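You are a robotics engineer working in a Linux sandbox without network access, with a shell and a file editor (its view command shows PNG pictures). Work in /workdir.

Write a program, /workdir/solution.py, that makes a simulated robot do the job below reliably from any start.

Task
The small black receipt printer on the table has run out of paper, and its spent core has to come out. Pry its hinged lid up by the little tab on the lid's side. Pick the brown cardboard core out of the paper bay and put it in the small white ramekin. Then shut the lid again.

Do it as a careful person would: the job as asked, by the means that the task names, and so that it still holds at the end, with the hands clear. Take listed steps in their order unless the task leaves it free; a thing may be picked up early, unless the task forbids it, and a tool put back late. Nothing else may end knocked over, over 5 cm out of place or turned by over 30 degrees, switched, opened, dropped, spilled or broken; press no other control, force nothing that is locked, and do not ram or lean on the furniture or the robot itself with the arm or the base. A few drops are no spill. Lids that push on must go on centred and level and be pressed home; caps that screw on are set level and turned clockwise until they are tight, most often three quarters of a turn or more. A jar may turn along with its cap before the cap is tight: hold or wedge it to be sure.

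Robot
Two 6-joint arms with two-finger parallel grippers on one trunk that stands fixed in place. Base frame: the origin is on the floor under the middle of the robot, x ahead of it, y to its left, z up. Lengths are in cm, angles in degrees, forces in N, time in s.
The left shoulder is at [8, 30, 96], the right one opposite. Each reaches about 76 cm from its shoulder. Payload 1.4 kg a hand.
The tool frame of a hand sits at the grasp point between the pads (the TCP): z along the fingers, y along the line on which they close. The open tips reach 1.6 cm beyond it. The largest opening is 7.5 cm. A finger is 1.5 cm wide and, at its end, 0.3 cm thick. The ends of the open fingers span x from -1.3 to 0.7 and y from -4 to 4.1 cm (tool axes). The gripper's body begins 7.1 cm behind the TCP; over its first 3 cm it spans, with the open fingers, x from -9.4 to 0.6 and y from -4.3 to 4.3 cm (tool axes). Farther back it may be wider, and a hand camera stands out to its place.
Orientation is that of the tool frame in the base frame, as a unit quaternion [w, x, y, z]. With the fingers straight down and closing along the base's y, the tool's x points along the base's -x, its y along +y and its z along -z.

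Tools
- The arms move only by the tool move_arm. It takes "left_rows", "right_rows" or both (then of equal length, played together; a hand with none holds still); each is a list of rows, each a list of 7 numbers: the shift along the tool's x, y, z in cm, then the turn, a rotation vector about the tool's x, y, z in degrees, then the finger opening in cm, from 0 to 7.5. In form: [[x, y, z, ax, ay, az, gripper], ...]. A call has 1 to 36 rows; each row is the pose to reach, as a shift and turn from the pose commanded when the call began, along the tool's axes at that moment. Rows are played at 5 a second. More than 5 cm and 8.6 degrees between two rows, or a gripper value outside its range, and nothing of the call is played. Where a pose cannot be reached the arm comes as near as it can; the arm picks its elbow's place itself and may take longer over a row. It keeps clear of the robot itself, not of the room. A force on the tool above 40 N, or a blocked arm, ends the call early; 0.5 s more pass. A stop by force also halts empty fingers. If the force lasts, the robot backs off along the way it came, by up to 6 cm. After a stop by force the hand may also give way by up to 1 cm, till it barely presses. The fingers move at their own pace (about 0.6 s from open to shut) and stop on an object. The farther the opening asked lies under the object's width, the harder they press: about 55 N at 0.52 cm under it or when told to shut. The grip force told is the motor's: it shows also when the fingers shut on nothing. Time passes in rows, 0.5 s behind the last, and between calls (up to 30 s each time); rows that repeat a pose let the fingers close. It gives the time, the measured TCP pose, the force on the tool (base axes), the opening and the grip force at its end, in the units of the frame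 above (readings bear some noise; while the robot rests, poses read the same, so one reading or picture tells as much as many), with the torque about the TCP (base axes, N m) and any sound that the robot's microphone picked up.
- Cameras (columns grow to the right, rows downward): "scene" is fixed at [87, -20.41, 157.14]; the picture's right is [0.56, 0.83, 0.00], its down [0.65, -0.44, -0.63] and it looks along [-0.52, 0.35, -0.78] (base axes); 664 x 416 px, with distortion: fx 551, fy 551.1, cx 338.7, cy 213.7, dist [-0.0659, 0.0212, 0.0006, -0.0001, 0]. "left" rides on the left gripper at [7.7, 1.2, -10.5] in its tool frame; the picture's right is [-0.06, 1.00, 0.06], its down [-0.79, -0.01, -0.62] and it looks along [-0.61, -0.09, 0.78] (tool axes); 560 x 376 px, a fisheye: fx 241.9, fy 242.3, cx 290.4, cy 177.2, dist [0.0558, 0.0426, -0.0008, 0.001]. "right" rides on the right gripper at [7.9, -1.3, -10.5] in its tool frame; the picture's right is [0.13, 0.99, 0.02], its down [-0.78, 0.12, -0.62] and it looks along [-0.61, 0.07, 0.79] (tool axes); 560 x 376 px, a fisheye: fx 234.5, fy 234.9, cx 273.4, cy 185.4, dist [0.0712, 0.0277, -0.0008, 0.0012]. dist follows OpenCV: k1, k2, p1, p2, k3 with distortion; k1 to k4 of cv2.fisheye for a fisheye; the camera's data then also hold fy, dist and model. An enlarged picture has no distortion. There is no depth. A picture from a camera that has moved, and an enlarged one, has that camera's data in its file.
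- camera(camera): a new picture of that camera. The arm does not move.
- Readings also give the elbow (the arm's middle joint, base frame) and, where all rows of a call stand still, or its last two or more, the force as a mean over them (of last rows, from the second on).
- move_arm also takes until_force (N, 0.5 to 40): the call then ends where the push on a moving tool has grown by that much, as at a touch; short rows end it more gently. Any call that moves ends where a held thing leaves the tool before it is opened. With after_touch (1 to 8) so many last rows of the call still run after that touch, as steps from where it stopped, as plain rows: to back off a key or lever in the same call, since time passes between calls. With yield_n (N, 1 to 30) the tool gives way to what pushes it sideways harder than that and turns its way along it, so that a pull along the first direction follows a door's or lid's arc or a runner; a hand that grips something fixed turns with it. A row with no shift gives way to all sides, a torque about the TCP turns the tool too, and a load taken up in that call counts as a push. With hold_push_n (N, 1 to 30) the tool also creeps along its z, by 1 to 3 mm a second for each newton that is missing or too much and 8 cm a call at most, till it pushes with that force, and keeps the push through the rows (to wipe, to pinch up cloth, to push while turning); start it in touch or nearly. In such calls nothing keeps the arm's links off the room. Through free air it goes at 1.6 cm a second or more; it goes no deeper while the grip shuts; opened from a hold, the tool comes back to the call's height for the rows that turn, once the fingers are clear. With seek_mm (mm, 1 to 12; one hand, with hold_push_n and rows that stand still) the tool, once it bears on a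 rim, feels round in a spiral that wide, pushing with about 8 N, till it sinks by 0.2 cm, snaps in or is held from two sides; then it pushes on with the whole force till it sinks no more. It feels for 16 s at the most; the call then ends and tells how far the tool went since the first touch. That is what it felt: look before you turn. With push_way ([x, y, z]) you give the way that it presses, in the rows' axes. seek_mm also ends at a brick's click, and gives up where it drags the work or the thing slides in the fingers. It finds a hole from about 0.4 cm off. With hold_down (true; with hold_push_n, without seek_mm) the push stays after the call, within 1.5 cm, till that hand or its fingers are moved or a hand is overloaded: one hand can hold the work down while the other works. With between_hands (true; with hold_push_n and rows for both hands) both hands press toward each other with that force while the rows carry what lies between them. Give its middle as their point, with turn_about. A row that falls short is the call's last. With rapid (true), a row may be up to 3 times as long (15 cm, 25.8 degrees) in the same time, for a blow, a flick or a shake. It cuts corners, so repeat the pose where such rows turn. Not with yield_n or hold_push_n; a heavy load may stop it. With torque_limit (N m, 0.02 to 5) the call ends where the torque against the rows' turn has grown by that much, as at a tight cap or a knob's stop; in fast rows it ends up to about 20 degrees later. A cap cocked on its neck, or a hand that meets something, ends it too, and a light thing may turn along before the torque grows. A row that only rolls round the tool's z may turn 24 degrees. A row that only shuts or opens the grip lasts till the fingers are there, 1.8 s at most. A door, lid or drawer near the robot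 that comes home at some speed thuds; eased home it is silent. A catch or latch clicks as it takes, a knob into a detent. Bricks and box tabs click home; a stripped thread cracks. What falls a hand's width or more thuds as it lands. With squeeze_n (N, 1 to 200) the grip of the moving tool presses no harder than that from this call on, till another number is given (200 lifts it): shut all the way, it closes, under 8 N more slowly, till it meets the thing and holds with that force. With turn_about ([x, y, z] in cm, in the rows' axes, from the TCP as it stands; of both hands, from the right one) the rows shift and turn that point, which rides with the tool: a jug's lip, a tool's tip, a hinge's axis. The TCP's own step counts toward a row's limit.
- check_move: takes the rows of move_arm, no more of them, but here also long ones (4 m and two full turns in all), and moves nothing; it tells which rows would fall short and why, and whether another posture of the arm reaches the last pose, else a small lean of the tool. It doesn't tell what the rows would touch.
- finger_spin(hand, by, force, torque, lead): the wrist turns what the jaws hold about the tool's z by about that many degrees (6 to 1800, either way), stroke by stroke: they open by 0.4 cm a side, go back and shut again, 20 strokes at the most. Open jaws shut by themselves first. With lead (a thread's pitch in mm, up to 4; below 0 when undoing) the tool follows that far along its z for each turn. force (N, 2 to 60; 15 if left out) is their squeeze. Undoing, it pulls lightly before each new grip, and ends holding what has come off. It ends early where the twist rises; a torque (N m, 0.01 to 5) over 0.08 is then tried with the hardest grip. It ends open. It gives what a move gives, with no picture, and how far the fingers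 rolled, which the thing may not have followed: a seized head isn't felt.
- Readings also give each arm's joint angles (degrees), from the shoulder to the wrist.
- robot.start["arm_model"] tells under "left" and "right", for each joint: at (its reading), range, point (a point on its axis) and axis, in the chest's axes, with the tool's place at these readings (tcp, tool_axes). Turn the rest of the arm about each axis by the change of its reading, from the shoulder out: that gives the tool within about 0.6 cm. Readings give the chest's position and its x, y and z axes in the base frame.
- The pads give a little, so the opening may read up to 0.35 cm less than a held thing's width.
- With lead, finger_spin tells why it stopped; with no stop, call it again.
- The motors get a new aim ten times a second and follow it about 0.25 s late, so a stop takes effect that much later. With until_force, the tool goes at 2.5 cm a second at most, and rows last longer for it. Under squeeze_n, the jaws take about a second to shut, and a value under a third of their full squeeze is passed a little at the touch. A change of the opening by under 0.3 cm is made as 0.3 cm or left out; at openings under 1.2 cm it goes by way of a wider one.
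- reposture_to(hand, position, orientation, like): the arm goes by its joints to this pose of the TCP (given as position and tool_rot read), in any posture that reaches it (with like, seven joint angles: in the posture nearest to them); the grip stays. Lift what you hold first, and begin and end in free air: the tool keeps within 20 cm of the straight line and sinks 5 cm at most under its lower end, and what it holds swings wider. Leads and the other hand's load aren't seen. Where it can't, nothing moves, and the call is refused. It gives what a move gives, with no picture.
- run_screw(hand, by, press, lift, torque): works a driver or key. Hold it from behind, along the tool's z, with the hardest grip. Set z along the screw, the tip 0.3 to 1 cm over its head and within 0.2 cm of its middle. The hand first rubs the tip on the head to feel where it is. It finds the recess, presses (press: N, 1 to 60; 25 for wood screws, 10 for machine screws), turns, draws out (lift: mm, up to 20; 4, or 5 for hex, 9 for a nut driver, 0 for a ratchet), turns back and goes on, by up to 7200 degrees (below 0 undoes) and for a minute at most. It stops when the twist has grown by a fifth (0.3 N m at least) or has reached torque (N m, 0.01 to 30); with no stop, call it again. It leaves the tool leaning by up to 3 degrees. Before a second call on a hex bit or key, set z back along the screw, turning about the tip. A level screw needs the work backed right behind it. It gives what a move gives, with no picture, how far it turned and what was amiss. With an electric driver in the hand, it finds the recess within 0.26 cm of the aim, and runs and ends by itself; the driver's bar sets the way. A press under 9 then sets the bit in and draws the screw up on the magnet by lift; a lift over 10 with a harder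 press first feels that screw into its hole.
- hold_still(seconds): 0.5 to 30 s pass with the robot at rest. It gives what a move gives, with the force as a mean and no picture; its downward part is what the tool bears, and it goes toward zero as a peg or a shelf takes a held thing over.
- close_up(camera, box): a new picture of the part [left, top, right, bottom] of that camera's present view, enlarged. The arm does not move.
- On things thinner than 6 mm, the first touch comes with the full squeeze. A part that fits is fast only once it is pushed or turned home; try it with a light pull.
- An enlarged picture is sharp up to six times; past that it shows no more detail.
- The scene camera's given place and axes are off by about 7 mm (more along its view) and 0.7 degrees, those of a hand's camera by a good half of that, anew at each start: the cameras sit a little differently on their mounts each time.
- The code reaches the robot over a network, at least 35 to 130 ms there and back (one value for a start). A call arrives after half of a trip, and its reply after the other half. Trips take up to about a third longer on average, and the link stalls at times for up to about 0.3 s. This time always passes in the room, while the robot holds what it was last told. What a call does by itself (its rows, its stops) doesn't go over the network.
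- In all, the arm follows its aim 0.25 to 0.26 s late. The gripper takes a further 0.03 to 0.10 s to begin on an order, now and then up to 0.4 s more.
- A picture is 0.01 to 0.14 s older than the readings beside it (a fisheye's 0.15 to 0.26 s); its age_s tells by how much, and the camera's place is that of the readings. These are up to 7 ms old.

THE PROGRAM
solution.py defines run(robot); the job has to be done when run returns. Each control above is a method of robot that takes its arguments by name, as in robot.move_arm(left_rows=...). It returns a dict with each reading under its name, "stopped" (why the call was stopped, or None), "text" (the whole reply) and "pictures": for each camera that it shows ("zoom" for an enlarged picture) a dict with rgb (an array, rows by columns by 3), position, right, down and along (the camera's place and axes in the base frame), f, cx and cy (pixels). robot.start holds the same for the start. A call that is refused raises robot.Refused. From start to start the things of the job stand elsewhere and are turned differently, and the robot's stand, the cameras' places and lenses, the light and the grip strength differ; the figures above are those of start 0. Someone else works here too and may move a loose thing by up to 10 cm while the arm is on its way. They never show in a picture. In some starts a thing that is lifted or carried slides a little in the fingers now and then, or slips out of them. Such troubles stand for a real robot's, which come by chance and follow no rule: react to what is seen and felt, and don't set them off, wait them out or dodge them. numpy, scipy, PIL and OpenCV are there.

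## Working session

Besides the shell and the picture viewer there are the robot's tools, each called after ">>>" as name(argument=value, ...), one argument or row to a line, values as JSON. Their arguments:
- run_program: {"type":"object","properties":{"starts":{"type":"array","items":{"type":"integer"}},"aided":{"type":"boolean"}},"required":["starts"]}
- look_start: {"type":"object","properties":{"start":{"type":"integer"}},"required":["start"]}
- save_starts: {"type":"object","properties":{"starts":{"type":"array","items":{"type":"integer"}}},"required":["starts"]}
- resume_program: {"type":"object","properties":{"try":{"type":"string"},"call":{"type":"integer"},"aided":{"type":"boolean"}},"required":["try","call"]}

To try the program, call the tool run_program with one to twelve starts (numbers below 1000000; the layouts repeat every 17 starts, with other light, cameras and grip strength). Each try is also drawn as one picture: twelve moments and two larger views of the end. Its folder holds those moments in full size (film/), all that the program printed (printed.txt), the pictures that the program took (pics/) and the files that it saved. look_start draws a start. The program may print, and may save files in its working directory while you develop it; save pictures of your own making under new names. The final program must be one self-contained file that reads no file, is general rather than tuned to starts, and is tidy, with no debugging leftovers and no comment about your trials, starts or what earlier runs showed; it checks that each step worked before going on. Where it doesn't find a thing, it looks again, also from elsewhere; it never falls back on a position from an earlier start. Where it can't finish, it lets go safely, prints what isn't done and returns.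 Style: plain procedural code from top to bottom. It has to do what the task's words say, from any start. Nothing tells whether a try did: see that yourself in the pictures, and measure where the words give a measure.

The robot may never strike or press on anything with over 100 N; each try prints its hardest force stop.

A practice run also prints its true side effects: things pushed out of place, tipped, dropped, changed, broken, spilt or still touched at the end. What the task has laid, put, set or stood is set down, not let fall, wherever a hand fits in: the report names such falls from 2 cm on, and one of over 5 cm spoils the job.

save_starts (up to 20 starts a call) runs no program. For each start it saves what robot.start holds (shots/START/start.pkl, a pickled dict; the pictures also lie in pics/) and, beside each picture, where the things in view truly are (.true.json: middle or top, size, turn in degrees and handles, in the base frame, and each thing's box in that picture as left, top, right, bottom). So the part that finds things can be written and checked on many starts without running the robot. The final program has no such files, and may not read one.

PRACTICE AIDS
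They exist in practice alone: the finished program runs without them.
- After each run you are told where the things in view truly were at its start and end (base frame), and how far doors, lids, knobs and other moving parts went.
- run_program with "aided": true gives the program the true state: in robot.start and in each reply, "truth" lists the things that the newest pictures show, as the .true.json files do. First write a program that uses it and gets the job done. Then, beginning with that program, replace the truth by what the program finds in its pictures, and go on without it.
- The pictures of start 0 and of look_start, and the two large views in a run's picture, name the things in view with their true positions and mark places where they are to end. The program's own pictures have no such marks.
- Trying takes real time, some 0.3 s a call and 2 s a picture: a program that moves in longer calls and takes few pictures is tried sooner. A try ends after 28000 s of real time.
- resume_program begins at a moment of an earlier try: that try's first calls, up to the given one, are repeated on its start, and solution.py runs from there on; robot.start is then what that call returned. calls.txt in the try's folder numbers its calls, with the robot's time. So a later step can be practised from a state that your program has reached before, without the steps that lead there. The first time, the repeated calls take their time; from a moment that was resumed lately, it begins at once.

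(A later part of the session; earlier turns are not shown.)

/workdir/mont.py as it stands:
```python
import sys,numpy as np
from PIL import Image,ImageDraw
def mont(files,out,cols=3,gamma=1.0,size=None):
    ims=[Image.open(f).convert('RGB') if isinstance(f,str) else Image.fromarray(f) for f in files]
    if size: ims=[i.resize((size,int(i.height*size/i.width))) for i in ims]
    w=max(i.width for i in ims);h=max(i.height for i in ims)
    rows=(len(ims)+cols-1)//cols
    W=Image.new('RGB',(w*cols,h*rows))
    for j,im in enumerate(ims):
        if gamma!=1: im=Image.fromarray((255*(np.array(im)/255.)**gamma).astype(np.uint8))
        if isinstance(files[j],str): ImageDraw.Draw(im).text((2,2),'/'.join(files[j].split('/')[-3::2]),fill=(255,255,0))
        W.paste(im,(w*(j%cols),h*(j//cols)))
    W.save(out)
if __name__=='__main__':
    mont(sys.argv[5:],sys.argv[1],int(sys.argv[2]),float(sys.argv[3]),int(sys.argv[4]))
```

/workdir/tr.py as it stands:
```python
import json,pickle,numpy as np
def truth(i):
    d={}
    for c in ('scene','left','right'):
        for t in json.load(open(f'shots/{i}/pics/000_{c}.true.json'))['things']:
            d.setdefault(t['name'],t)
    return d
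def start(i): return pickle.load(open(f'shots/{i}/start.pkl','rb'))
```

View /workdir/v/a.png

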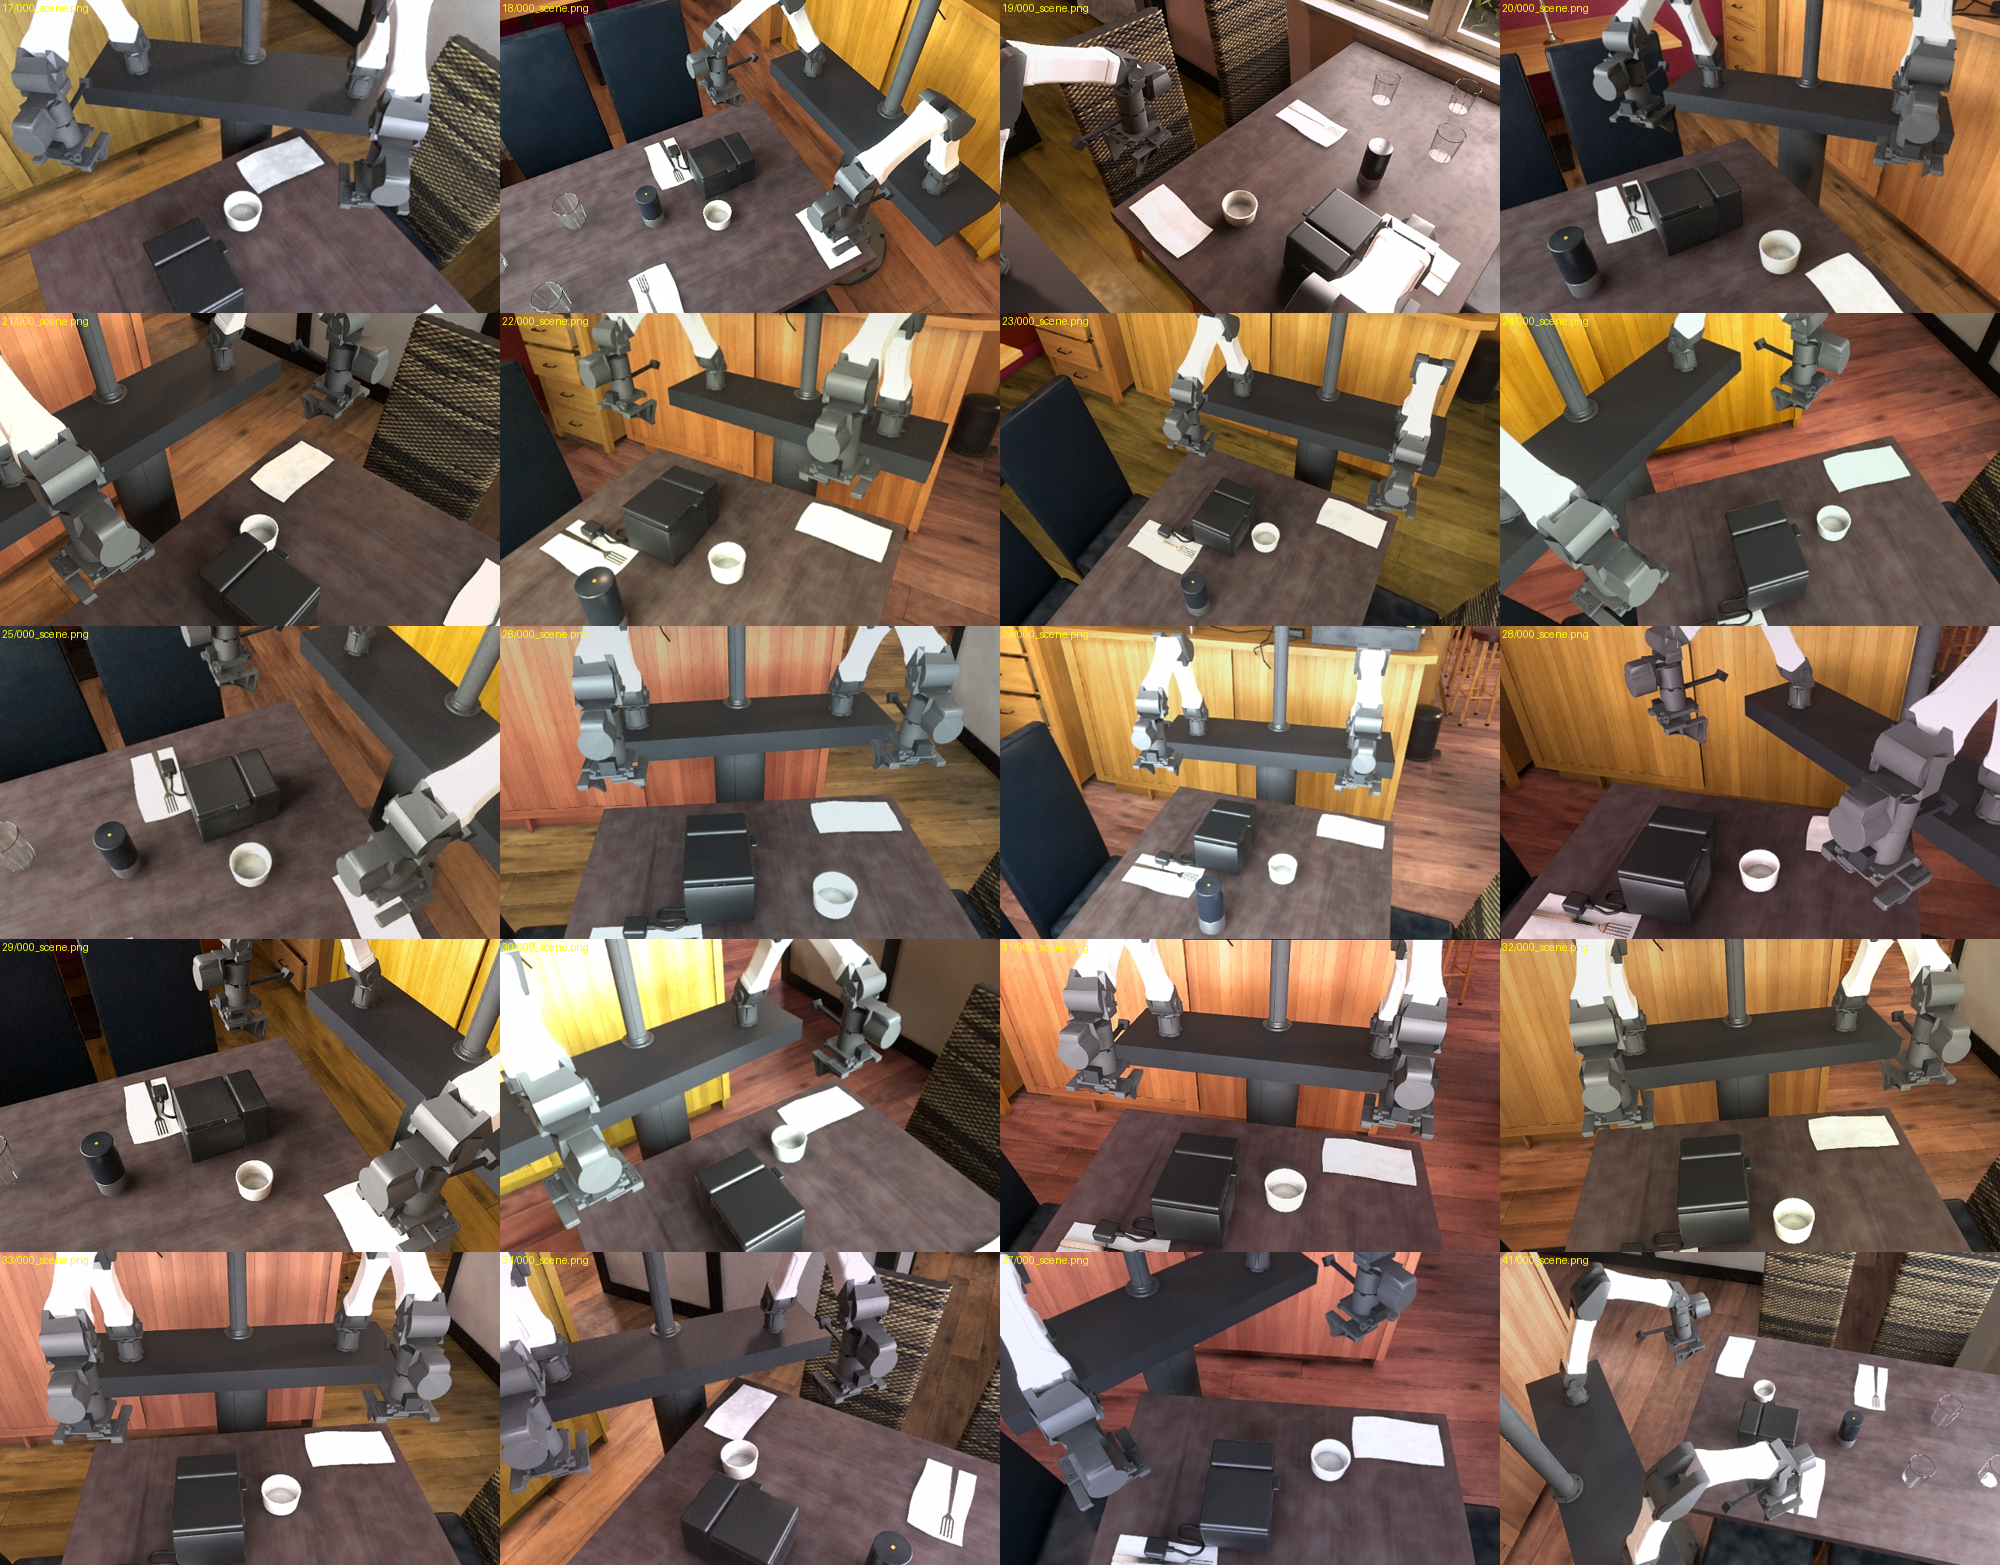

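```bash
cd /workdir && mkdir -p src && cat > kin.py <<'E'
import numpy as np
from scipy.spatial.transform import Rotation as Rot
from tr import *
def rv(v): return Rot.from_rotvec(np.radians(v)).as_matrix()
def unit(v): v=np.array(v,float); return v/np.linalg.norm(v)
def rod(a,t):
    K=np.array([[0,-a[2],a[1]],[a[2],0,-a[0]],[-a[1],a[0],0]])
    return np.eye(3)+np.sin(t)*K+(1-np.cos(t))*K@K
def fk(m,q,chest=np.array([0,0,96.])):
    R=np.eye(3);t=np.zeros(3);P=[];A=[]
    for i in range(7):
        a=np.array(m['axis'][i]);p=np.array(m['point'][i])
        P.append(R@p+t+chest);A.append(R@a)
        if not a.any(): continue
        Ri=rod(a/np.linalg.norm(a),np.radians(q[i]-m['at'][i]))
        t=t+R@(p-Ri@p);R=R@Ri
    return R@np.array(m['tcp'])+t+chest,R@np.array(m['tool_axes']).T,np.array(P),np.array(A)
def ik(m,p,R,q=None,n=60):
    q=np.array(m['at'] if q is None else q,float);lo,hi=np.array(m['range']).T
    for k in range(n):
        p0,R0,P,A=fk(m,q)
        e=np.r_[p-p0,20*Rot.from_matrix(R@R0.T).as_rotvec()]
        if np.linalg.norm(e)<0.01: break
        J=np.vstack([np.cross(A,p0-P).T,20*A.T])
        dq=np.degrees(J.T@np.linalg.solve(J@J.T+1.0*np.eye(6),e))
        q=np.clip(q+dq*min(1,20/abs(dq).max()),lo,hi)
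    mg=np.minimum(q-lo,hi-q);mg[2]=99
    return q,np.linalg.norm(e),mg.min()
def pframe(i):
    p=truth(i)['receipt printer']
    return np.array(p['centre'][:2]+[p['foot_top_z'][0]]),rv([0,0,p['yaw']])
def aim(head,el,roll):
    "fingers point along heading (deg, from +x), el below the horizon; roll 0: camera below/behind"
    down=np.diag([-1.,1,-1])
    return rv([0,0,head])@rv([0,-(90-el),0])@down@rv([0,0,roll])
E
python3 -c "
from kin import *
np.set_printoptions(precision=0,suppress=True,linewidth=200)
m=start(0)['arm_model']['left']
print(aim(0,0,0).round(2),aim(0,0,90).round(2))
for i in (0,11,1,2,5,3,7):
  o,Rp=pframe(i);print('start',i)
  for az in (0,20,40):
   for el in (0,15,30):
    s=''
    for roll in (-180,-135,-90,-45,0,45,90,135):
      R=Rp@aim(az,el,roll)
      best=[]
      for pt in ([-8,-.5,10.3],[-8,10,20]):
        b=-1
        for q7 in (-60,60):
          q0=np.array(m['at']);q0[6]=q7;q0[4]=0;q0[0]=30
          q,e,mg=ik(m,o+Rp@pt,R,q0)
          if e<.1: b=max(b,mg)
        best.append(b)
      s+=' %4d:%3d/%3d'%(roll,*best)
    print('  az',az,'el',el,s)
"

```

```text
[[-0.  0.  1.]
 [ 0.  1.  0.]
 [-1.  0. -0.]] [[-0.  0.  1.]
 [ 1.  0.  0.]
 [-0.  1. -0.]]
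start 0
  az 0 el 0  -180: -1/ -1 -135: -1/ -1  -90:  8/ 28  -45: 10/ 36    0:  9/ 35   45:  4/ 29   90: -1/ 23  135: -1/ -1
  az 0 el 15  -180: -1/ -1 -135: -1/ -1  -90: 36/ 42  -45: 40/ 46    0: 39/ 48   45: 34/ 51   90: 21/ 16  135: -1/ -1
  az 0 el 30  -180: -1/ -1 -135:  1/  8  -90: 46/ 50  -45: 60/ 52    0: 63/ 55   45: 59/ 52   90: 15/  7  135: -1/ -1
  az 20 el 0  -180: -1/ -1 -135: -1/ -1  -90:  1/ 25  -45:  5/ 30    0:  6/ 30   45:  4/ 27   90:  0/ 21  135: -1/ -1
  az 20 el 15  -180: -1/ -1 -135: -1/ -1  -90: 26/ 33  -45: 32/ 59    0: 34/ 60   45: 31/ 56   90: 25/ 25  135: -1/ -1
  az 20 el 30  -180: -1/ -1 -135: -1/ -1  -90: 32/ 38  -45: 61/ 72    0: 64/ 75   45: 61/ 67   90: 29/ 23  135: -1/ -1
  az 40 el 0  -180: -1/ -1 -135: -1/ -1  -90: -1/ 22  -45:  4/ 27    0:  8/ 30   45:  9/ 29   90:  6/ 24  135: -1/ -1
  az 40 el 15  -180: -1/ -1 -135: -1/ -1  -90: 23/ 26  -45: 32/ 55    0: 37/ 59   45: 37/ 58   90: 33/ 32  135: -1/ -1
  az 40 el 30  -180: -1/ -1 -135: -1/ -1  -90: 18/ 25  -45: 62/ 69    0: 67/ 78   45: 65/ 75   90: 43/ 36  135: -1/ -1
start 11
  az 0 el 0  -180: -1/ -1 -135: -1/ -1  -90: 10/ 28  -45: 12/ 38    0: 11/ 36   45:  6/ 31   90:  1/ 25  135: -1/ -1
  az 0 el 15  -180: -1/ -1 -135: -1/ -1  -90: 38/ 42  -45: 42/ 46    0: 41/ 48   45: 35/ 51   90: 20/ 16  135: -1/ -1
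  az 0 el 30  -180: -1/ -1 -135:  1/  9  -90: 47/ 50  -45: 60/ 52    0: 63/ 55   45: 59/ 52   90: 15/  7  135: -1/ -1
  az 20 el 0  -180: -1/ -1 -135: -1/ -1  -90:  2/ 27  -45:  6/ 31    0:  7/ 32   45:  5/ 29   90:  1/ 23  135: -1/ -1
  az 20 el 15  -180: -1/ -1 -135: -1/ -1  -90: 28/ 33  -45: 34/ 60    0: 36/ 61   45: 33/ 57   90: 27/ 25  135: -1/ -1
  az 20 el 30  -180: -1/ -1 -135: -1/ -1  -90: 32/ 38  -45: 63/ 72    0: 66/ 75   45: 62/ 67   90: 29/ 23  135: -1/ -1
  az 40 el 0  -180: -1/ -1 -135: -1/ -1  -90:  0/ 23  -45:  5/ 29    0:  9/ 32   45: 10/ 31   90:  7/ 26  135: -1/ -1
  az 40 el 15  -180: -1/ -1 -135: -1/ -1  -90: 23/ 26  -45: 34/ 57    0: 39/ 61   45: 39/ 59   90: 35/ 32  135: -1/ -1
  az 40 el 30  -180: -1/ -1 -135: -1/ -1  -90: 18/ 25  -45: 63/ 69    0: 68/ 77   45: 65/ 75   90: 43/ 36  135: -1/ -1
start 1
  az 0 el 0  -180: -1/ -1 -135: -1/ -1  -90: 13/ -1  -45: 13/ -1    0: 14/ -1   45: 15/ 12   90: 16/ 12  135: -1/ -1
  az 0 el 15  -180: -1/ -1 -135: 19/ -1  -90: 19/ -1  -45: 20/ -1    0: 21/ -1   45: 22/ -1   90: -1/ -1  135: -1/ -1
  az 0 el 30  -180: -1/ -1 -135: 31/ -1  -90: 21/ -1  -45: 33/ -1    0: 34/ -1   45: 21/ -1   90: -1/ -1  135: -1/ -1
  az 20 el 0  -180: -1/ -1 -135: -1/ -1  -90: 22/ 28  -45: 23/ 32    0: 19/ 34   45: 13/ 36   90:  8/ 28  135: -1/ -1
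  az 20 el 15  -180: -1/ -1 -135:  1/  3  -90: 37/ -1  -45: 39/ -1    0: 41/ 37   45: 43/ 39   90: 12/ 10  135: -1/ -1
  az 20 el 30  -180: -1/ -1 -135: 15/ -1  -90: 45/ -1  -45: 46/ -1    0: 49/ -1   45: 46/ 27   90:  1/ -1  135: -1/ -1
  az 40 el 0  -180: -1/ -1 -135: -1/ -1  -90: 12/ 28  -45: 14/ 46    0: 13/ 44   45:  9/ 39   90:  4/ 27  135: -1/ -1
  az 40 el 15  -180: -1/ -1 -135: -1/ -1  -90: 36/ 37  -45: 42/ 57    0: 41/ 60   45: 36/ 63   90: 23/ 21  135: -1/ -1
  az 40 el 30  -180: -1/ -1 -135: -1/  0  -90: 42/ 39  -45: 65/ 22    0: 68/ 33   45: 63/ 51   90: 18/ 15  135: -1/ -1
start 2
  az 0 el 0  -180: -1/ -1 -135: -1/ -1  -90: -1/ -1  -45: 15/ -1    0: 16/ -1   45: 17/ -1   90: 18/ -1  135: -1/ -1
  az 0 el 15  -180: -1/ -1 -135: -1/ -1  -90: -1/ -1  -45: -1/ -1    0: 23/ -1   45: 23/ -1   90: -1/ -1  135: -1/ -1
  az 0 el 30  -180: -1/ -1 -135: -1/ -1  -90: -1/ -1  -45: -1/ -1    0: -1/ -1   45: 24/ -1   90: -1/ -1  135: -1/ -1
  az 20 el 0  -180: -1/ -1 -135: -1/ -1  -90: 28/ -1  -45: 35/ -1    0: 31/ -1   45: 24/ 38   90: 20/ 28  135: -1/ -1
  az 20 el 15  -180: -1/ -1 -135:  0/ -1  -90: 39/ -1  -45: 40/ -1    0: 43/ -1   45: 45/ -1   90: 13/ 11  135: -1/ -1
  az 20 el 30  -180: -1/ -1 -135: 13/ -1  -90: 46/ -1  -45: 46/ -1    0: 50/ -1   45: 48/ -1   90:  3/ -1  135: -1/ -1
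  az 40 el 0  -180: -1/ -1 -135: -1/ -1  -90: 23/ 28  -45: 25/ 39    0: 24/ 50   45: 20/ 52   90: 16/ 27  135: -1/ -1
  az 40 el 15  -180: -1/ -1 -135: -1/ -1  -90: 35/ -1  -45: 52/ -1    0: 51/ 22   45: 47/ 44   90: 23/ 21  135: -1/ -1
  az 40 el 30  -180: -1/ -1 -135: -1/ -1  -90: 41/ -1  -45: 61/ -1    0: 64/ -1   45: 63/ -1   90: 19/ 16  135: -1/ -1
start 5
  az 0 el 0  -180: -1/ -1 -135: -1/ -1  -90:  8/ -1  -45:  8/ -1    0:  9/ -1   45: 10/  8   90: 10/  8  135: -1/ -1
  az 0 el 15  -180: -1/ -1 -135: 16/ -1  -90: 16/ -1  -45: 17/ -1    0: 17/ -1   45: 18/ -1   90: -1/ -1  135: -1/ -1
  az 0 el 30  -180:  5/ -1 -135: 29/ -1  -90: -1/ -1  -45: 28/ -1    0: 31/ -1   45: 13/ -1   90: -1/ -1  135: -1/ -1
  az 20 el 0  -180: -1/ -1 -135: -1/ -1  -90: 23/ 27  -45: 23/ 27    0: 19/ 29   45: 13/ 31   90:  7/ 28  135: -1/ -1
  az 20 el 15  -180: -1/ -1 -135:  5/  7  -90: 32/ -1  -45: 34/ -1    0: 36/ 33   45: 38/ 35   90:  9/  7  135: -1/ -1
  az 20 el 30  -180: -1/ -1 -135: 20/ -1  -90: 41/ -1  -45: 43/ -1    0: 45/ -1   45: 42/ 28   90: -1/ -1  135: -1/ -1
  az 40 el 0  -180: -1/ -1 -135: -1/ -1  -90: 11/ 28  -45: 13/ 46    0: 12/ 44   45:  7/ 39   90:  2/ 28  135: -1/ -1
  az 40 el 15  -180: -1/ -1 -135: -1/ -1  -90: 38/ 39  -45: 43/ 53    0: 42/ 56   45: 36/ 58   90: 21/ 19  135: -1/ -1
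  az 40 el 30  -180: -1/ -1 -135:  1/  3  -90: 46/ 39  -45: 61/ 25    0: 64/ 37   45: 60/ 55   90: 15/ 12  135: -1/ -1
start 3
  az 0 el 0  -180: -1/ -1 -135: -1/ -1  -90: -1/ -1  -45: -1/ -1    0: -1/ -1   45: -1/ -1   90: -1/ -1  135: -1/ -1
  az 0 el 15  -180: -1/ -1 -135: -1/ -1  -90: -1/ -1  -45: -1/ -1    0: -1/ -1   45: -1/ -1   90: -1/ -1  135: -1/ -1
  az 0 el 30  -180: -1/ -1 -135: -1/ -1  -90: -1/ -1  -45: -1/ -1    0: -1/ -1   45: -1/ -1   90: -1/ -1  135: -1/ -1
  az 20 el 0  -180: -1/ -1 -135: -1/ -1  -90: -1/ -1  -45: -1/ -1    0: -1/ -1   45: -1/ -1   90: -1/ -1  135: -1/ -1
  az 20 el 15  -180: -1/ -1 -135: -1/ -1  -90: -1/ -1  -45: -1/ -1    0: -1/ -1   45: -1/ -1   90: -1/ -1  135: -1/ -1
  az 20 el 30  -180: -1/ -1 -135: -1/ -1  -90: -1/ -1  -45: -1/ -1    0: -1/ -1   45: -1/ -1   90: -1/ -1  135: -1/ -1
  az 40 el 0  -180: -1/ -1 -135: -1/ -1  -90: -1/ -1  -45: -1/ -1    0: 14/ -1   45: 15/ -1   90: 15/ -1  135: -1/ -1
  az 40 el 15  -180: -1/ -1 -135: -1/ -1  -90: -1/ -1  -45: -1/ -1    0: -1/ -1   45: 21/ -1   90: -1/ -1  135: -1/ -1
  az 40 el 30  -180: -1/ -1 -135: -1/ -1  -90: -1/ -1  -45: -1/ -1    0: -1/ -1   45: -1/ -1   90: -1/ -1  135: -1/ -1
start 7
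  az 0 el 0  -180: -1/ -1 -135: -1/ -1  -90: -1/ -1  -45: -1/ -1    0: -1/ -1   45: -1/ -1   90: -1/ -1  135: -1/ -1
  az 0 el 15  -180: -1/ -1 -135: -1/ -1  -90: -1/ -1  -45: -1/ -1    0: -1/ -1   45: -1/ -1   90: -1/ -1  135: -1/ -1
  az 0 el 30  -180: -1/ -1 -135: -1/ -1  -90: -1/ -1  -45: -1/ -1    0: -1/ -1   45: -1/ -1   90: -1/ -1  135: -1/ -1
  az 20 el 0  -180: -1/ -1 -135: -1/ -1  -90: -1/ -1  -45: -1/ -1    0: -1/ -1   45: -1/ -1   90: -1/ -1  135: -1/ -1
  az 20 el 15  -180: -1/ -1 -135: -1/ -1  -90: -1/ -1  -45: -1/ -1    0: -1/ -1   45: -1/ -1   90: -1/ -1  135: -1/ -1
  az 20 el 30  -180: -1/ -1 -135: -1/ -1  -90: -1/ -1  -45: -1/ -1    0: -1/ -1   45: -1/ -1   90: -1/ -1  135: -1/ -1
  az 40 el 0  -180: -1/ -1 -135: -1/ -1  -90: -1/ -1  -45: 10/ -1    0: 11/ -1   45: 12/ -1   90: 12/ -1  135: -1/ -1
  az 40 el 15  -180: -1/ -1 -135: -1/ -1  -90: -1/ -1  -45: -1/ -1    0: 19/ -1   45: 19/ -1   90: -1/ -1  135: -1/ -1
  az 40 el 30  -180: -1/ -1 -135: -1/ -1  -90: -1/ -1  -45: -1/ -1    0: -1/ -1   45: 16/ -1   90: -1/ -1  135: -1/ -1
```

```bash
cd /workdir && cat > src/xlib.py <<'E'
import numpy as np, pickle, time
from scipy.spatial.transform import Rotation as Rot
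np.set_printoptions(precision=2,suppress=True,linewidth=200)
def rv(v): return Rot.from_rotvec(np.radians(v)).as_matrix()
def lg(R): return np.degrees(Rot.from_matrix(R).as_rotvec())
def aim(head,el,roll): return rv([0,0,head])@rv([0,-(90-el),0])@np.diag([-1.,1,-1])@rv([0,0,roll])
S={'log':[],'cmd':{},'gap':{'left':7.5,'right':7.5}}
def pose(h,r=None):
    r=r or S['r']
    return np.array(r[h+'_position']),Rot.from_quat(r[h+'_tool_rot'],scalar_first=True).as_matrix()
def init(robot):
    S['robot']=robot;S['r']=robot.start
    for h in ('left','right'):
        S['cmd'][h]=pose(h)
    S['log'].append(('start',robot.start))
def save(): pickle.dump(S['log'],open('log.pkl','wb'))
def thing(n,r=None):
    for t in (r or S['r']).get('truth',[]):
        if t['name']==n: return t
def note(tag,h,r):
    S['r']=r
    S['log'].append((tag,h,S['cmd'][h],r))
    p,R=pose(h);c,C=S['cmd'][h]
    l=thing('receipt printer lid');pr=thing('receipt printer')
    print(tag,h,r['clock'],'err',p-c,lg(R@C.T),'F',r[h+'_force'],'gap',r[h+'_finger_gap'],r['stopped'],r.get('sound'),l and l['now'],pr and (pr['centre'],pr['yaw'],pr['tilt']))
def repost(h,p,R):
    r=S['robot'].reposture_to(hand=h,position=list(map(float,p)),orientation=Rot.from_matrix(R).as_quat(scalar_first=True).tolist())
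    S['cmd'][h]=(np.array(p,float),R);note('repost',h,r)
def path(h,poses,gap=None,step=3,**kw):
    if gap is not None: S['gap'][h]=gap
    a,A=S['cmd'][h];L=[]
    for p,R in poses:
        p=np.array(p,float);w=lg(A.T@R);n=int(max(1,np.ceil(np.linalg.norm(p-a)/step),np.ceil(np.linalg.norm(w)/7)))
        L+=[(a+(p-a)*k/n,A@rv(w*k/n)) for k in range(1,n+1)];a,A=p,R
    while L:
        c,C=S['cmd'][h];part,L=L[:24],L[24:]
        rows=[[*map(float,C.T@(p-c)),*map(float,lg(C.T@R)),S['gap'][h]] for p,R in part]
        r=S['robot'].move_arm(**{h+'_rows':rows},**kw)
        S['cmd'][h]=part[-1];note('move',h,r)
        if r['stopped']:
            print(r['text']);S['cmd'][h]=pose(h);break
    return r
def go(h,p,R,gap=None,fix=0,**kw):
    r=path(h,[(p,R)],gap,**kw)
    for k in range(fix):
        m,M=pose(h);c,C=S['cmd'][h]
        if np.linalg.norm(m-p)<0.1: break
        r=path(h,[(c+p-m,R@M.T@C)])
    return r
def shot(c,tag=''):
    r=S['robot'].camera(camera=c);S['log'].append(('pic',c,tag,r,S['r']));return r
def zoom(p,half,tag=''):
    pic=S['log'][0][1]['pictures']['scene'] if S['log'][0][1]['pictures'] else S['scene']
    d=np.array(p)-pic['position'];z=d@pic['along']
    u,v=pic['cx']+pic['f']*(d@pic['right'])/z, pic['cy']+pic['f']*(d@pic['down'])/z
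    w=half*pic['f']/z
    u=np.clip(u,w*1.6,664-w*1.6);v=np.clip(v,w,416-w)
    r=S['robot'].close_up(camera='scene',box=[float(x) for x in (u-1.6*w,v-w,u+1.6*w,v+w)]);S['log'].append(('pic','zoom',tag,r,S['r']));return r
def pframe():
    p=thing('receipt printer')
    return np.array(p['centre'][:2]+[p['foot_top_z'][0]]),rv([0,0,p['yaw']])
E
cat > src/x1.py <<'E'
def run(robot):
    init(robot)
    try: main(robot)
    finally: save()
def main(robot):
    o,Rp=pframe()
    W=lambda *p:o+Rp@np.array(p,float)
    repost('left',[40,30,100],aim(0,75,0))
    repost('right',[40,-30,100],aim(0,75,0))
    shot('scene');zoom(W(0,0,6),12);zoom(W(-6.8,-.5,11),4)
    go('right',W(10,-8,26),Rp@aim(135,45,0));shot('right')
    R=Rp@aim(40,5,-90)
    tip=np.array([0,3.75,1.6])
    if (R@tip)[2]>0: tip[1]*=-1
    print(tip)
    go('left',W(-16,-8,22),Rp@aim(40,30,-90));shot('left')
    go('left',W(-10,-2.5,10.2)-R@tip,R,fix=3);shot('left');zoom(W(-14,-4,14),16);shot('right')
    go('left',W(-7.0,0,10.2)-R@tip,R,fix=3);shot('left');zoom(W(-6.8,-.5,11),5)
    c,C=S['cmd']['left']
    for k in range(1,8):
        go('left',c+[0,0,.6*k],C);shot('left')
    zoom(W(-6.8,-.5,11),12)
E
cat src/xlib.py src/x1.py > solution.py
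```

```text
(no output)
```

>>> run_program(
  starts=[31],
  aided=true,
)

```text
start 31: the program ran to its end; ended at 21 s after 36 calls; force stops 0; side effects: printer lid is still touched; picture: runs/004_start31/film.png
truly, at the start (base frame, cm): receipt printer lid middle [60.1, -5.7, 86.2], turned to -0.0 degrees (shut 0.0, open 95.0); spent roll core middle [60.0, -5.7, 80.2], turned -179.0 degrees; ramekin middle [51.4, 10.2, 77.3], turned 145.0 degrees; napkin middle [37.5, 27.4, 75.3], its own corners [[43.1, 37.4, 75.3], [32.3, 37.3, 75.3], [32.2, 17.6, 75.3], [43.0, 17.6, 75.3]], 100% lying open; receipt printer feed button middle [47.7, -6.0, 82.2], slid to -0.0 (shut 0.0, open 0.2); receipt printer middle [57.0, -5.8, 81.1], turned -89.0 degrees; receipt printer plug middle [68.4, -20.5, 77.4], turned 179.0 degrees; receipt printer cord middle [65.8, -14.6, 77.0]; fork middle [70.3, -19.5, 75.5], turned 1.0 degrees; napkin middle [71.5, -19.1, 75.3], its own corners [[65.9, -29.1, 75.3], [76.7, -29.0, 75.3], [76.8, -9.3, 75.3], [66.0, -9.3, 75.2]], 100% lying open
truly, at the end (base frame, cm): receipt printer lid middle [60.1, -5.7, 86.3], turned to 0.0 degrees (shut 0.0, open 95.0); ramekin middle [51.4, 10.2, 77.3], turned 145.0 degrees; receipt printer middle [57.0, -5.8, 81.2], turned -89.0 degrees; receipt printer feed button middle [47.7, -6.0, 82.2], slid to -0.0 (shut 0.0, open 0.2); receipt printer cord middle [65.8, -14.6, 77.0]; table lantern middle [82.4, -0.2, 81.9], turned -179.0 degrees; receipt printer plug middle [68.4, -20.5, 77.4], turned 179.0 degrees; fork middle [70.3, -19.5, 75.5], turned 1.0 degrees; napkin middle [71.5, -19.1, 75.3], its own corners [[65.9, -29.1, 75.3], [76.7, -29.0, 75.3],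 [76.8, -9.3, 75.3], [66.0, -9.3, 75.2]], 100% lying open; napkin middle [37.5, 27.4, 75.3], its own corners [[43.1, 37.4, 75.3], [32.3, 37.3, 75.3], [32.2, 17.6, 75.3], [43.0, 17.6, 75.3]], 100% lying open; napkin middle [89.5, 25.2, 75.3], its own corners [[95.2, 35.2, 75.3], [84.3, 35.1, 75.3], [84.2, 15.4, 75.3], [95.1, 15.4, 75.3]], 100% lying open; fork middle [91.2, 25.6, 75.5], turned -177.0 degrees
truly, parts that move: receipt printer lid turns from 0 (shut) to 95 (open) degrees: -0 at the start, -0 to -0 on the way, 0 at the end; receipt printer feed button slides from 0 (shut) to 2 (open) mm: -0 at the start, -0 to -0 on the way, -0 at the end
repost left 1.0 err [ 0.11 -0.11  0.17] [ 0.14 -0.74 -0.21] F [-5.4, -0.3, -2.2] gap 7.5 None None -0.0 ([57.0, -5.8, 81.1], -89.0, 0)
repost right 1.9 err [0.09 0.14 0.24] [-0.04 -0.74  0.34] F [-4.9, -0.2, -2.9] gap 7.5 None None -0.0 ([57.0, -5.8, 81.1], -89.0, 0)
move right 4.4 err [-0.24 -0.43 -0.03] [-0.16  0.25 -0.71] F [2.6, 0.9, 2.4] gap 7.5 None None -0.0 ([57.0, -5.8, 81.1], -89.0, 0)
[0.   3.75 1.6 ]
move left 7.2 err [0.1  0.22 0.38] [ 0.23 -0.87  0.53] F [2.0, 1.2, 2.5] gap 7.5 None None -0.0 ([57.0, -5.8, 81.1], -89.0, 0)
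move left 8.7 err [-0.    0.44  0.08] [0.28 0.03 0.53] F [-4.3, 0.9, 2.8] gap 7.5 None None -0.0 ([57.0, -5.8, 81.1], -89.0, 0)
move left 9.4 err [-0.06  0.4   0.22] [ 0.34 -0.09  0.45] F [-3.6, 0.7, 2.3] gap 7.5 None None -0.0 ([57.0, -5.8, 81.1], -89.0, 0)
move left 10.3 err [-0.03  0.35  0.18] [ 0.34 -0.05  0.37] F [-2.2, 0.1, 3.2] gap 7.5 None None -0.0 ([57.0, -5.8, 81.1], -89.0, 0)
move left 11.6 err [-0.11  0.17  0.54] [-0.19 -1.06 -0.29] F [-6.6, 2.5, 4.9] gap 7.5 None None -0.0 ([57.0, -5.8, 81.1], -89.0, 0)
move left 12.4 err [-0.05  0.25  0.48] [-0.25 -0.87 -0.36] F [-2.8, 1.9, 1.9] gap 7.5 None None -0.0 ([57.0, -5.8, 81.1], -89.0, 0)
move left 13.2 err [0.02 0.17 0.36] [-0.14 -0.64 -0.07] F [-1.7, 0.6, 0.9] gap 7.5 None None -0.0 ([57.0, -5.8, 81.1], -89.0, 0)
move left 14.0 err [0.09 0.12 0.26] [-0.09 -0.25  0.22] F [-1.4, 0.6, 0.7] gap 7.5 None None -0.0 ([57.0, -5.8, 81.1], -89.0, 0)
move left 15.0 err [ 0.1   0.15 -0.43] [-0.02  0.04  0.16] F [3.3, -0.9, -3.2] gap 7.5 None None -0.0 ([57.0, -5.8, 81.1], -89.0, 0)
move left 15.9 err [ 0.07  0.16 -0.49] [-0.02  0.04  0.16] F [4.2, -1.0, -4.0] gap 7.5 None None -0.0 ([57.0, -5.8, 81.1], -89.0, 0)
move left 16.8 err [ 0.02  0.27 -0.66] [0.06 0.06 0.33] F [1.6, -0.6, -2.9] gap 7.5 None None -0.0 ([57.0, -5.8, 81.1], -89.0, 0)
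move left 17.7 err [-0.03  0.24 -1.19] [0.35 1.12 0.28] F [1.2, -1.1, -3.2] gap 7.5 None None 0.0 ([57.0, -5.8, 81.1], -89.0, 0)
move left 18.6 err [-0.05  0.19 -1.72] [0.63 2.   0.41] F [3.3, -1.4, -4.0] gap 7.5 None None 0.0 ([57.0, -5.8, 81.2], -89.0, 0)
move left 19.5 err [-0.02  0.32 -2.31] [0.97 2.98 0.64] F [-0.2, -0.2, -4.1] gap 7.5 None None 0.0 ([57.0, -5.8, 81.2], -89.0, 0)
move left 20.4 err [-0.1   0.28 -2.83] [1.46 3.77 0.75] F [5.4, -2.2, -6.5] gap 7.5 None None 0.0 ([57.0, -5.8, 81.2], -89.0, 0)
```

```bash
cd /workdir && ls runs/004_start31 runs/004_start31/pics | grep -v json; R=runs/004_start31/pics; python3 mont.py v/a.png 3 0.7 0 $(ls $R/*.png | sed -n '5,14p') $(ls $R/*.png | tail -2)
```

```text
runs/004_start31:
calls.txt
film
film.png
log.pkl
pics
printed.txt
solution.py

runs/004_start31/pics:
000_left.png
000_right.png
000_scene.png
003_scene.png
004_zoom.png
005_zoom.png
007_right.png
010_left.png
014_left.png
015_zoom.png
016_right.png
022_left.png
023_zoom.png
025_left.png
027_left.png
029_left.png
032_left.png
034_left.png
036_left.png
038_left.png
039_zoom.png
```

View /workdir/v/a.png

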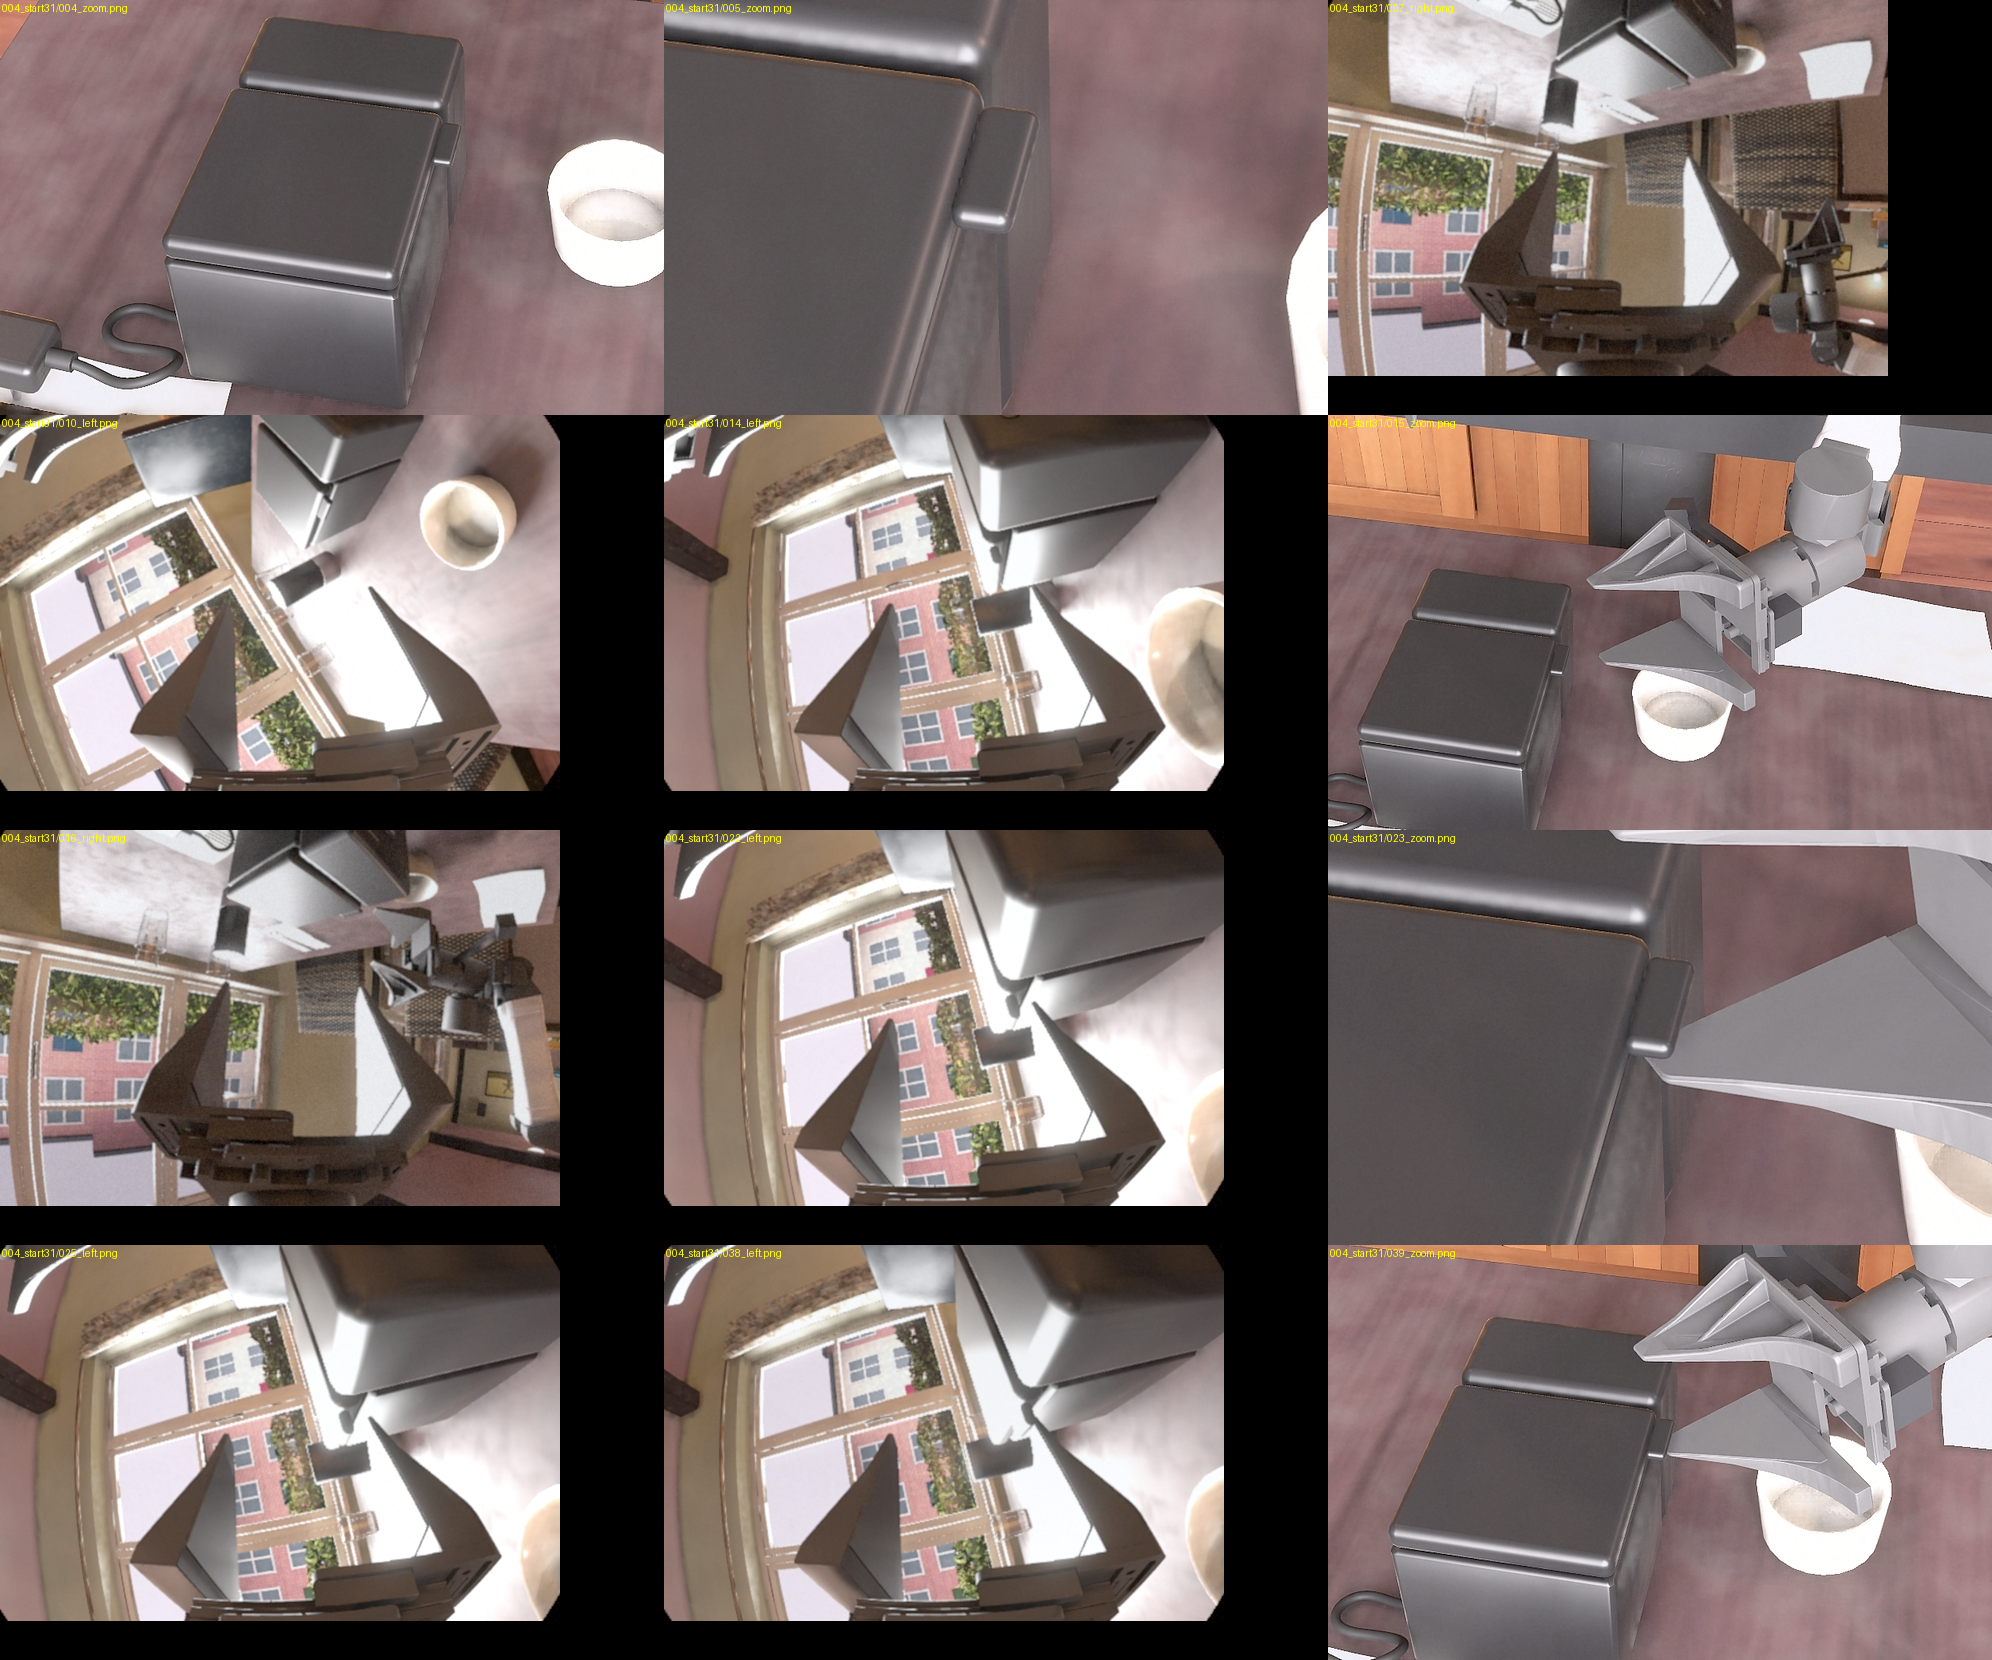

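```bash
cd /workdir && cat > src/x1.py <<'E'
def run(robot):
    init(robot)
    try: main(robot)
    finally: save()
def main(robot):
    o,Rp=pframe()
    W=lambda *p:o+Rp@np.array(p,float)
    repost('left',[40,30,100],aim(0,75,0))
    R=Rp@aim(40,0,-90)
    tip=np.array([0,3.75,1.6])
    go('left',W(-16,-8,22),Rp@aim(40,30,-90))
    go('left',W(-10,-2.5,10.2)-R@tip,R)
    go('left',W(-6.8,-.6,10.2)-R@tip,R,fix=2);zoom(W(-6.8,-.5,11),5)
    c,C=S['cmd']['left']
    for k in range(1,14):
        r=go('left',c+[0,0,.8*k],C);print('   ',Rp.T@(pose('left')[0]+pose('left')[1]@tip-o),r['left_torque'],r['left_joint angles'],[l for l in r['text'].split('\n') if 'ound' in l])
        if thing('receipt printer lid')['now']>5 or thing('receipt printer')['tilt']>8: break
    zoom(W(-6.8,-.5,11),12)
    r=robot.hold_still(seconds=1);print(r['text'])
    c,C=S['cmd']['left']
    go('left',c+Rp@[-4,0,0],C)
    zoom(W(-6.8,-.5,11),12)
E
cat src/xlib.py src/x1.py > solution.py
```

```text
(no output)
```

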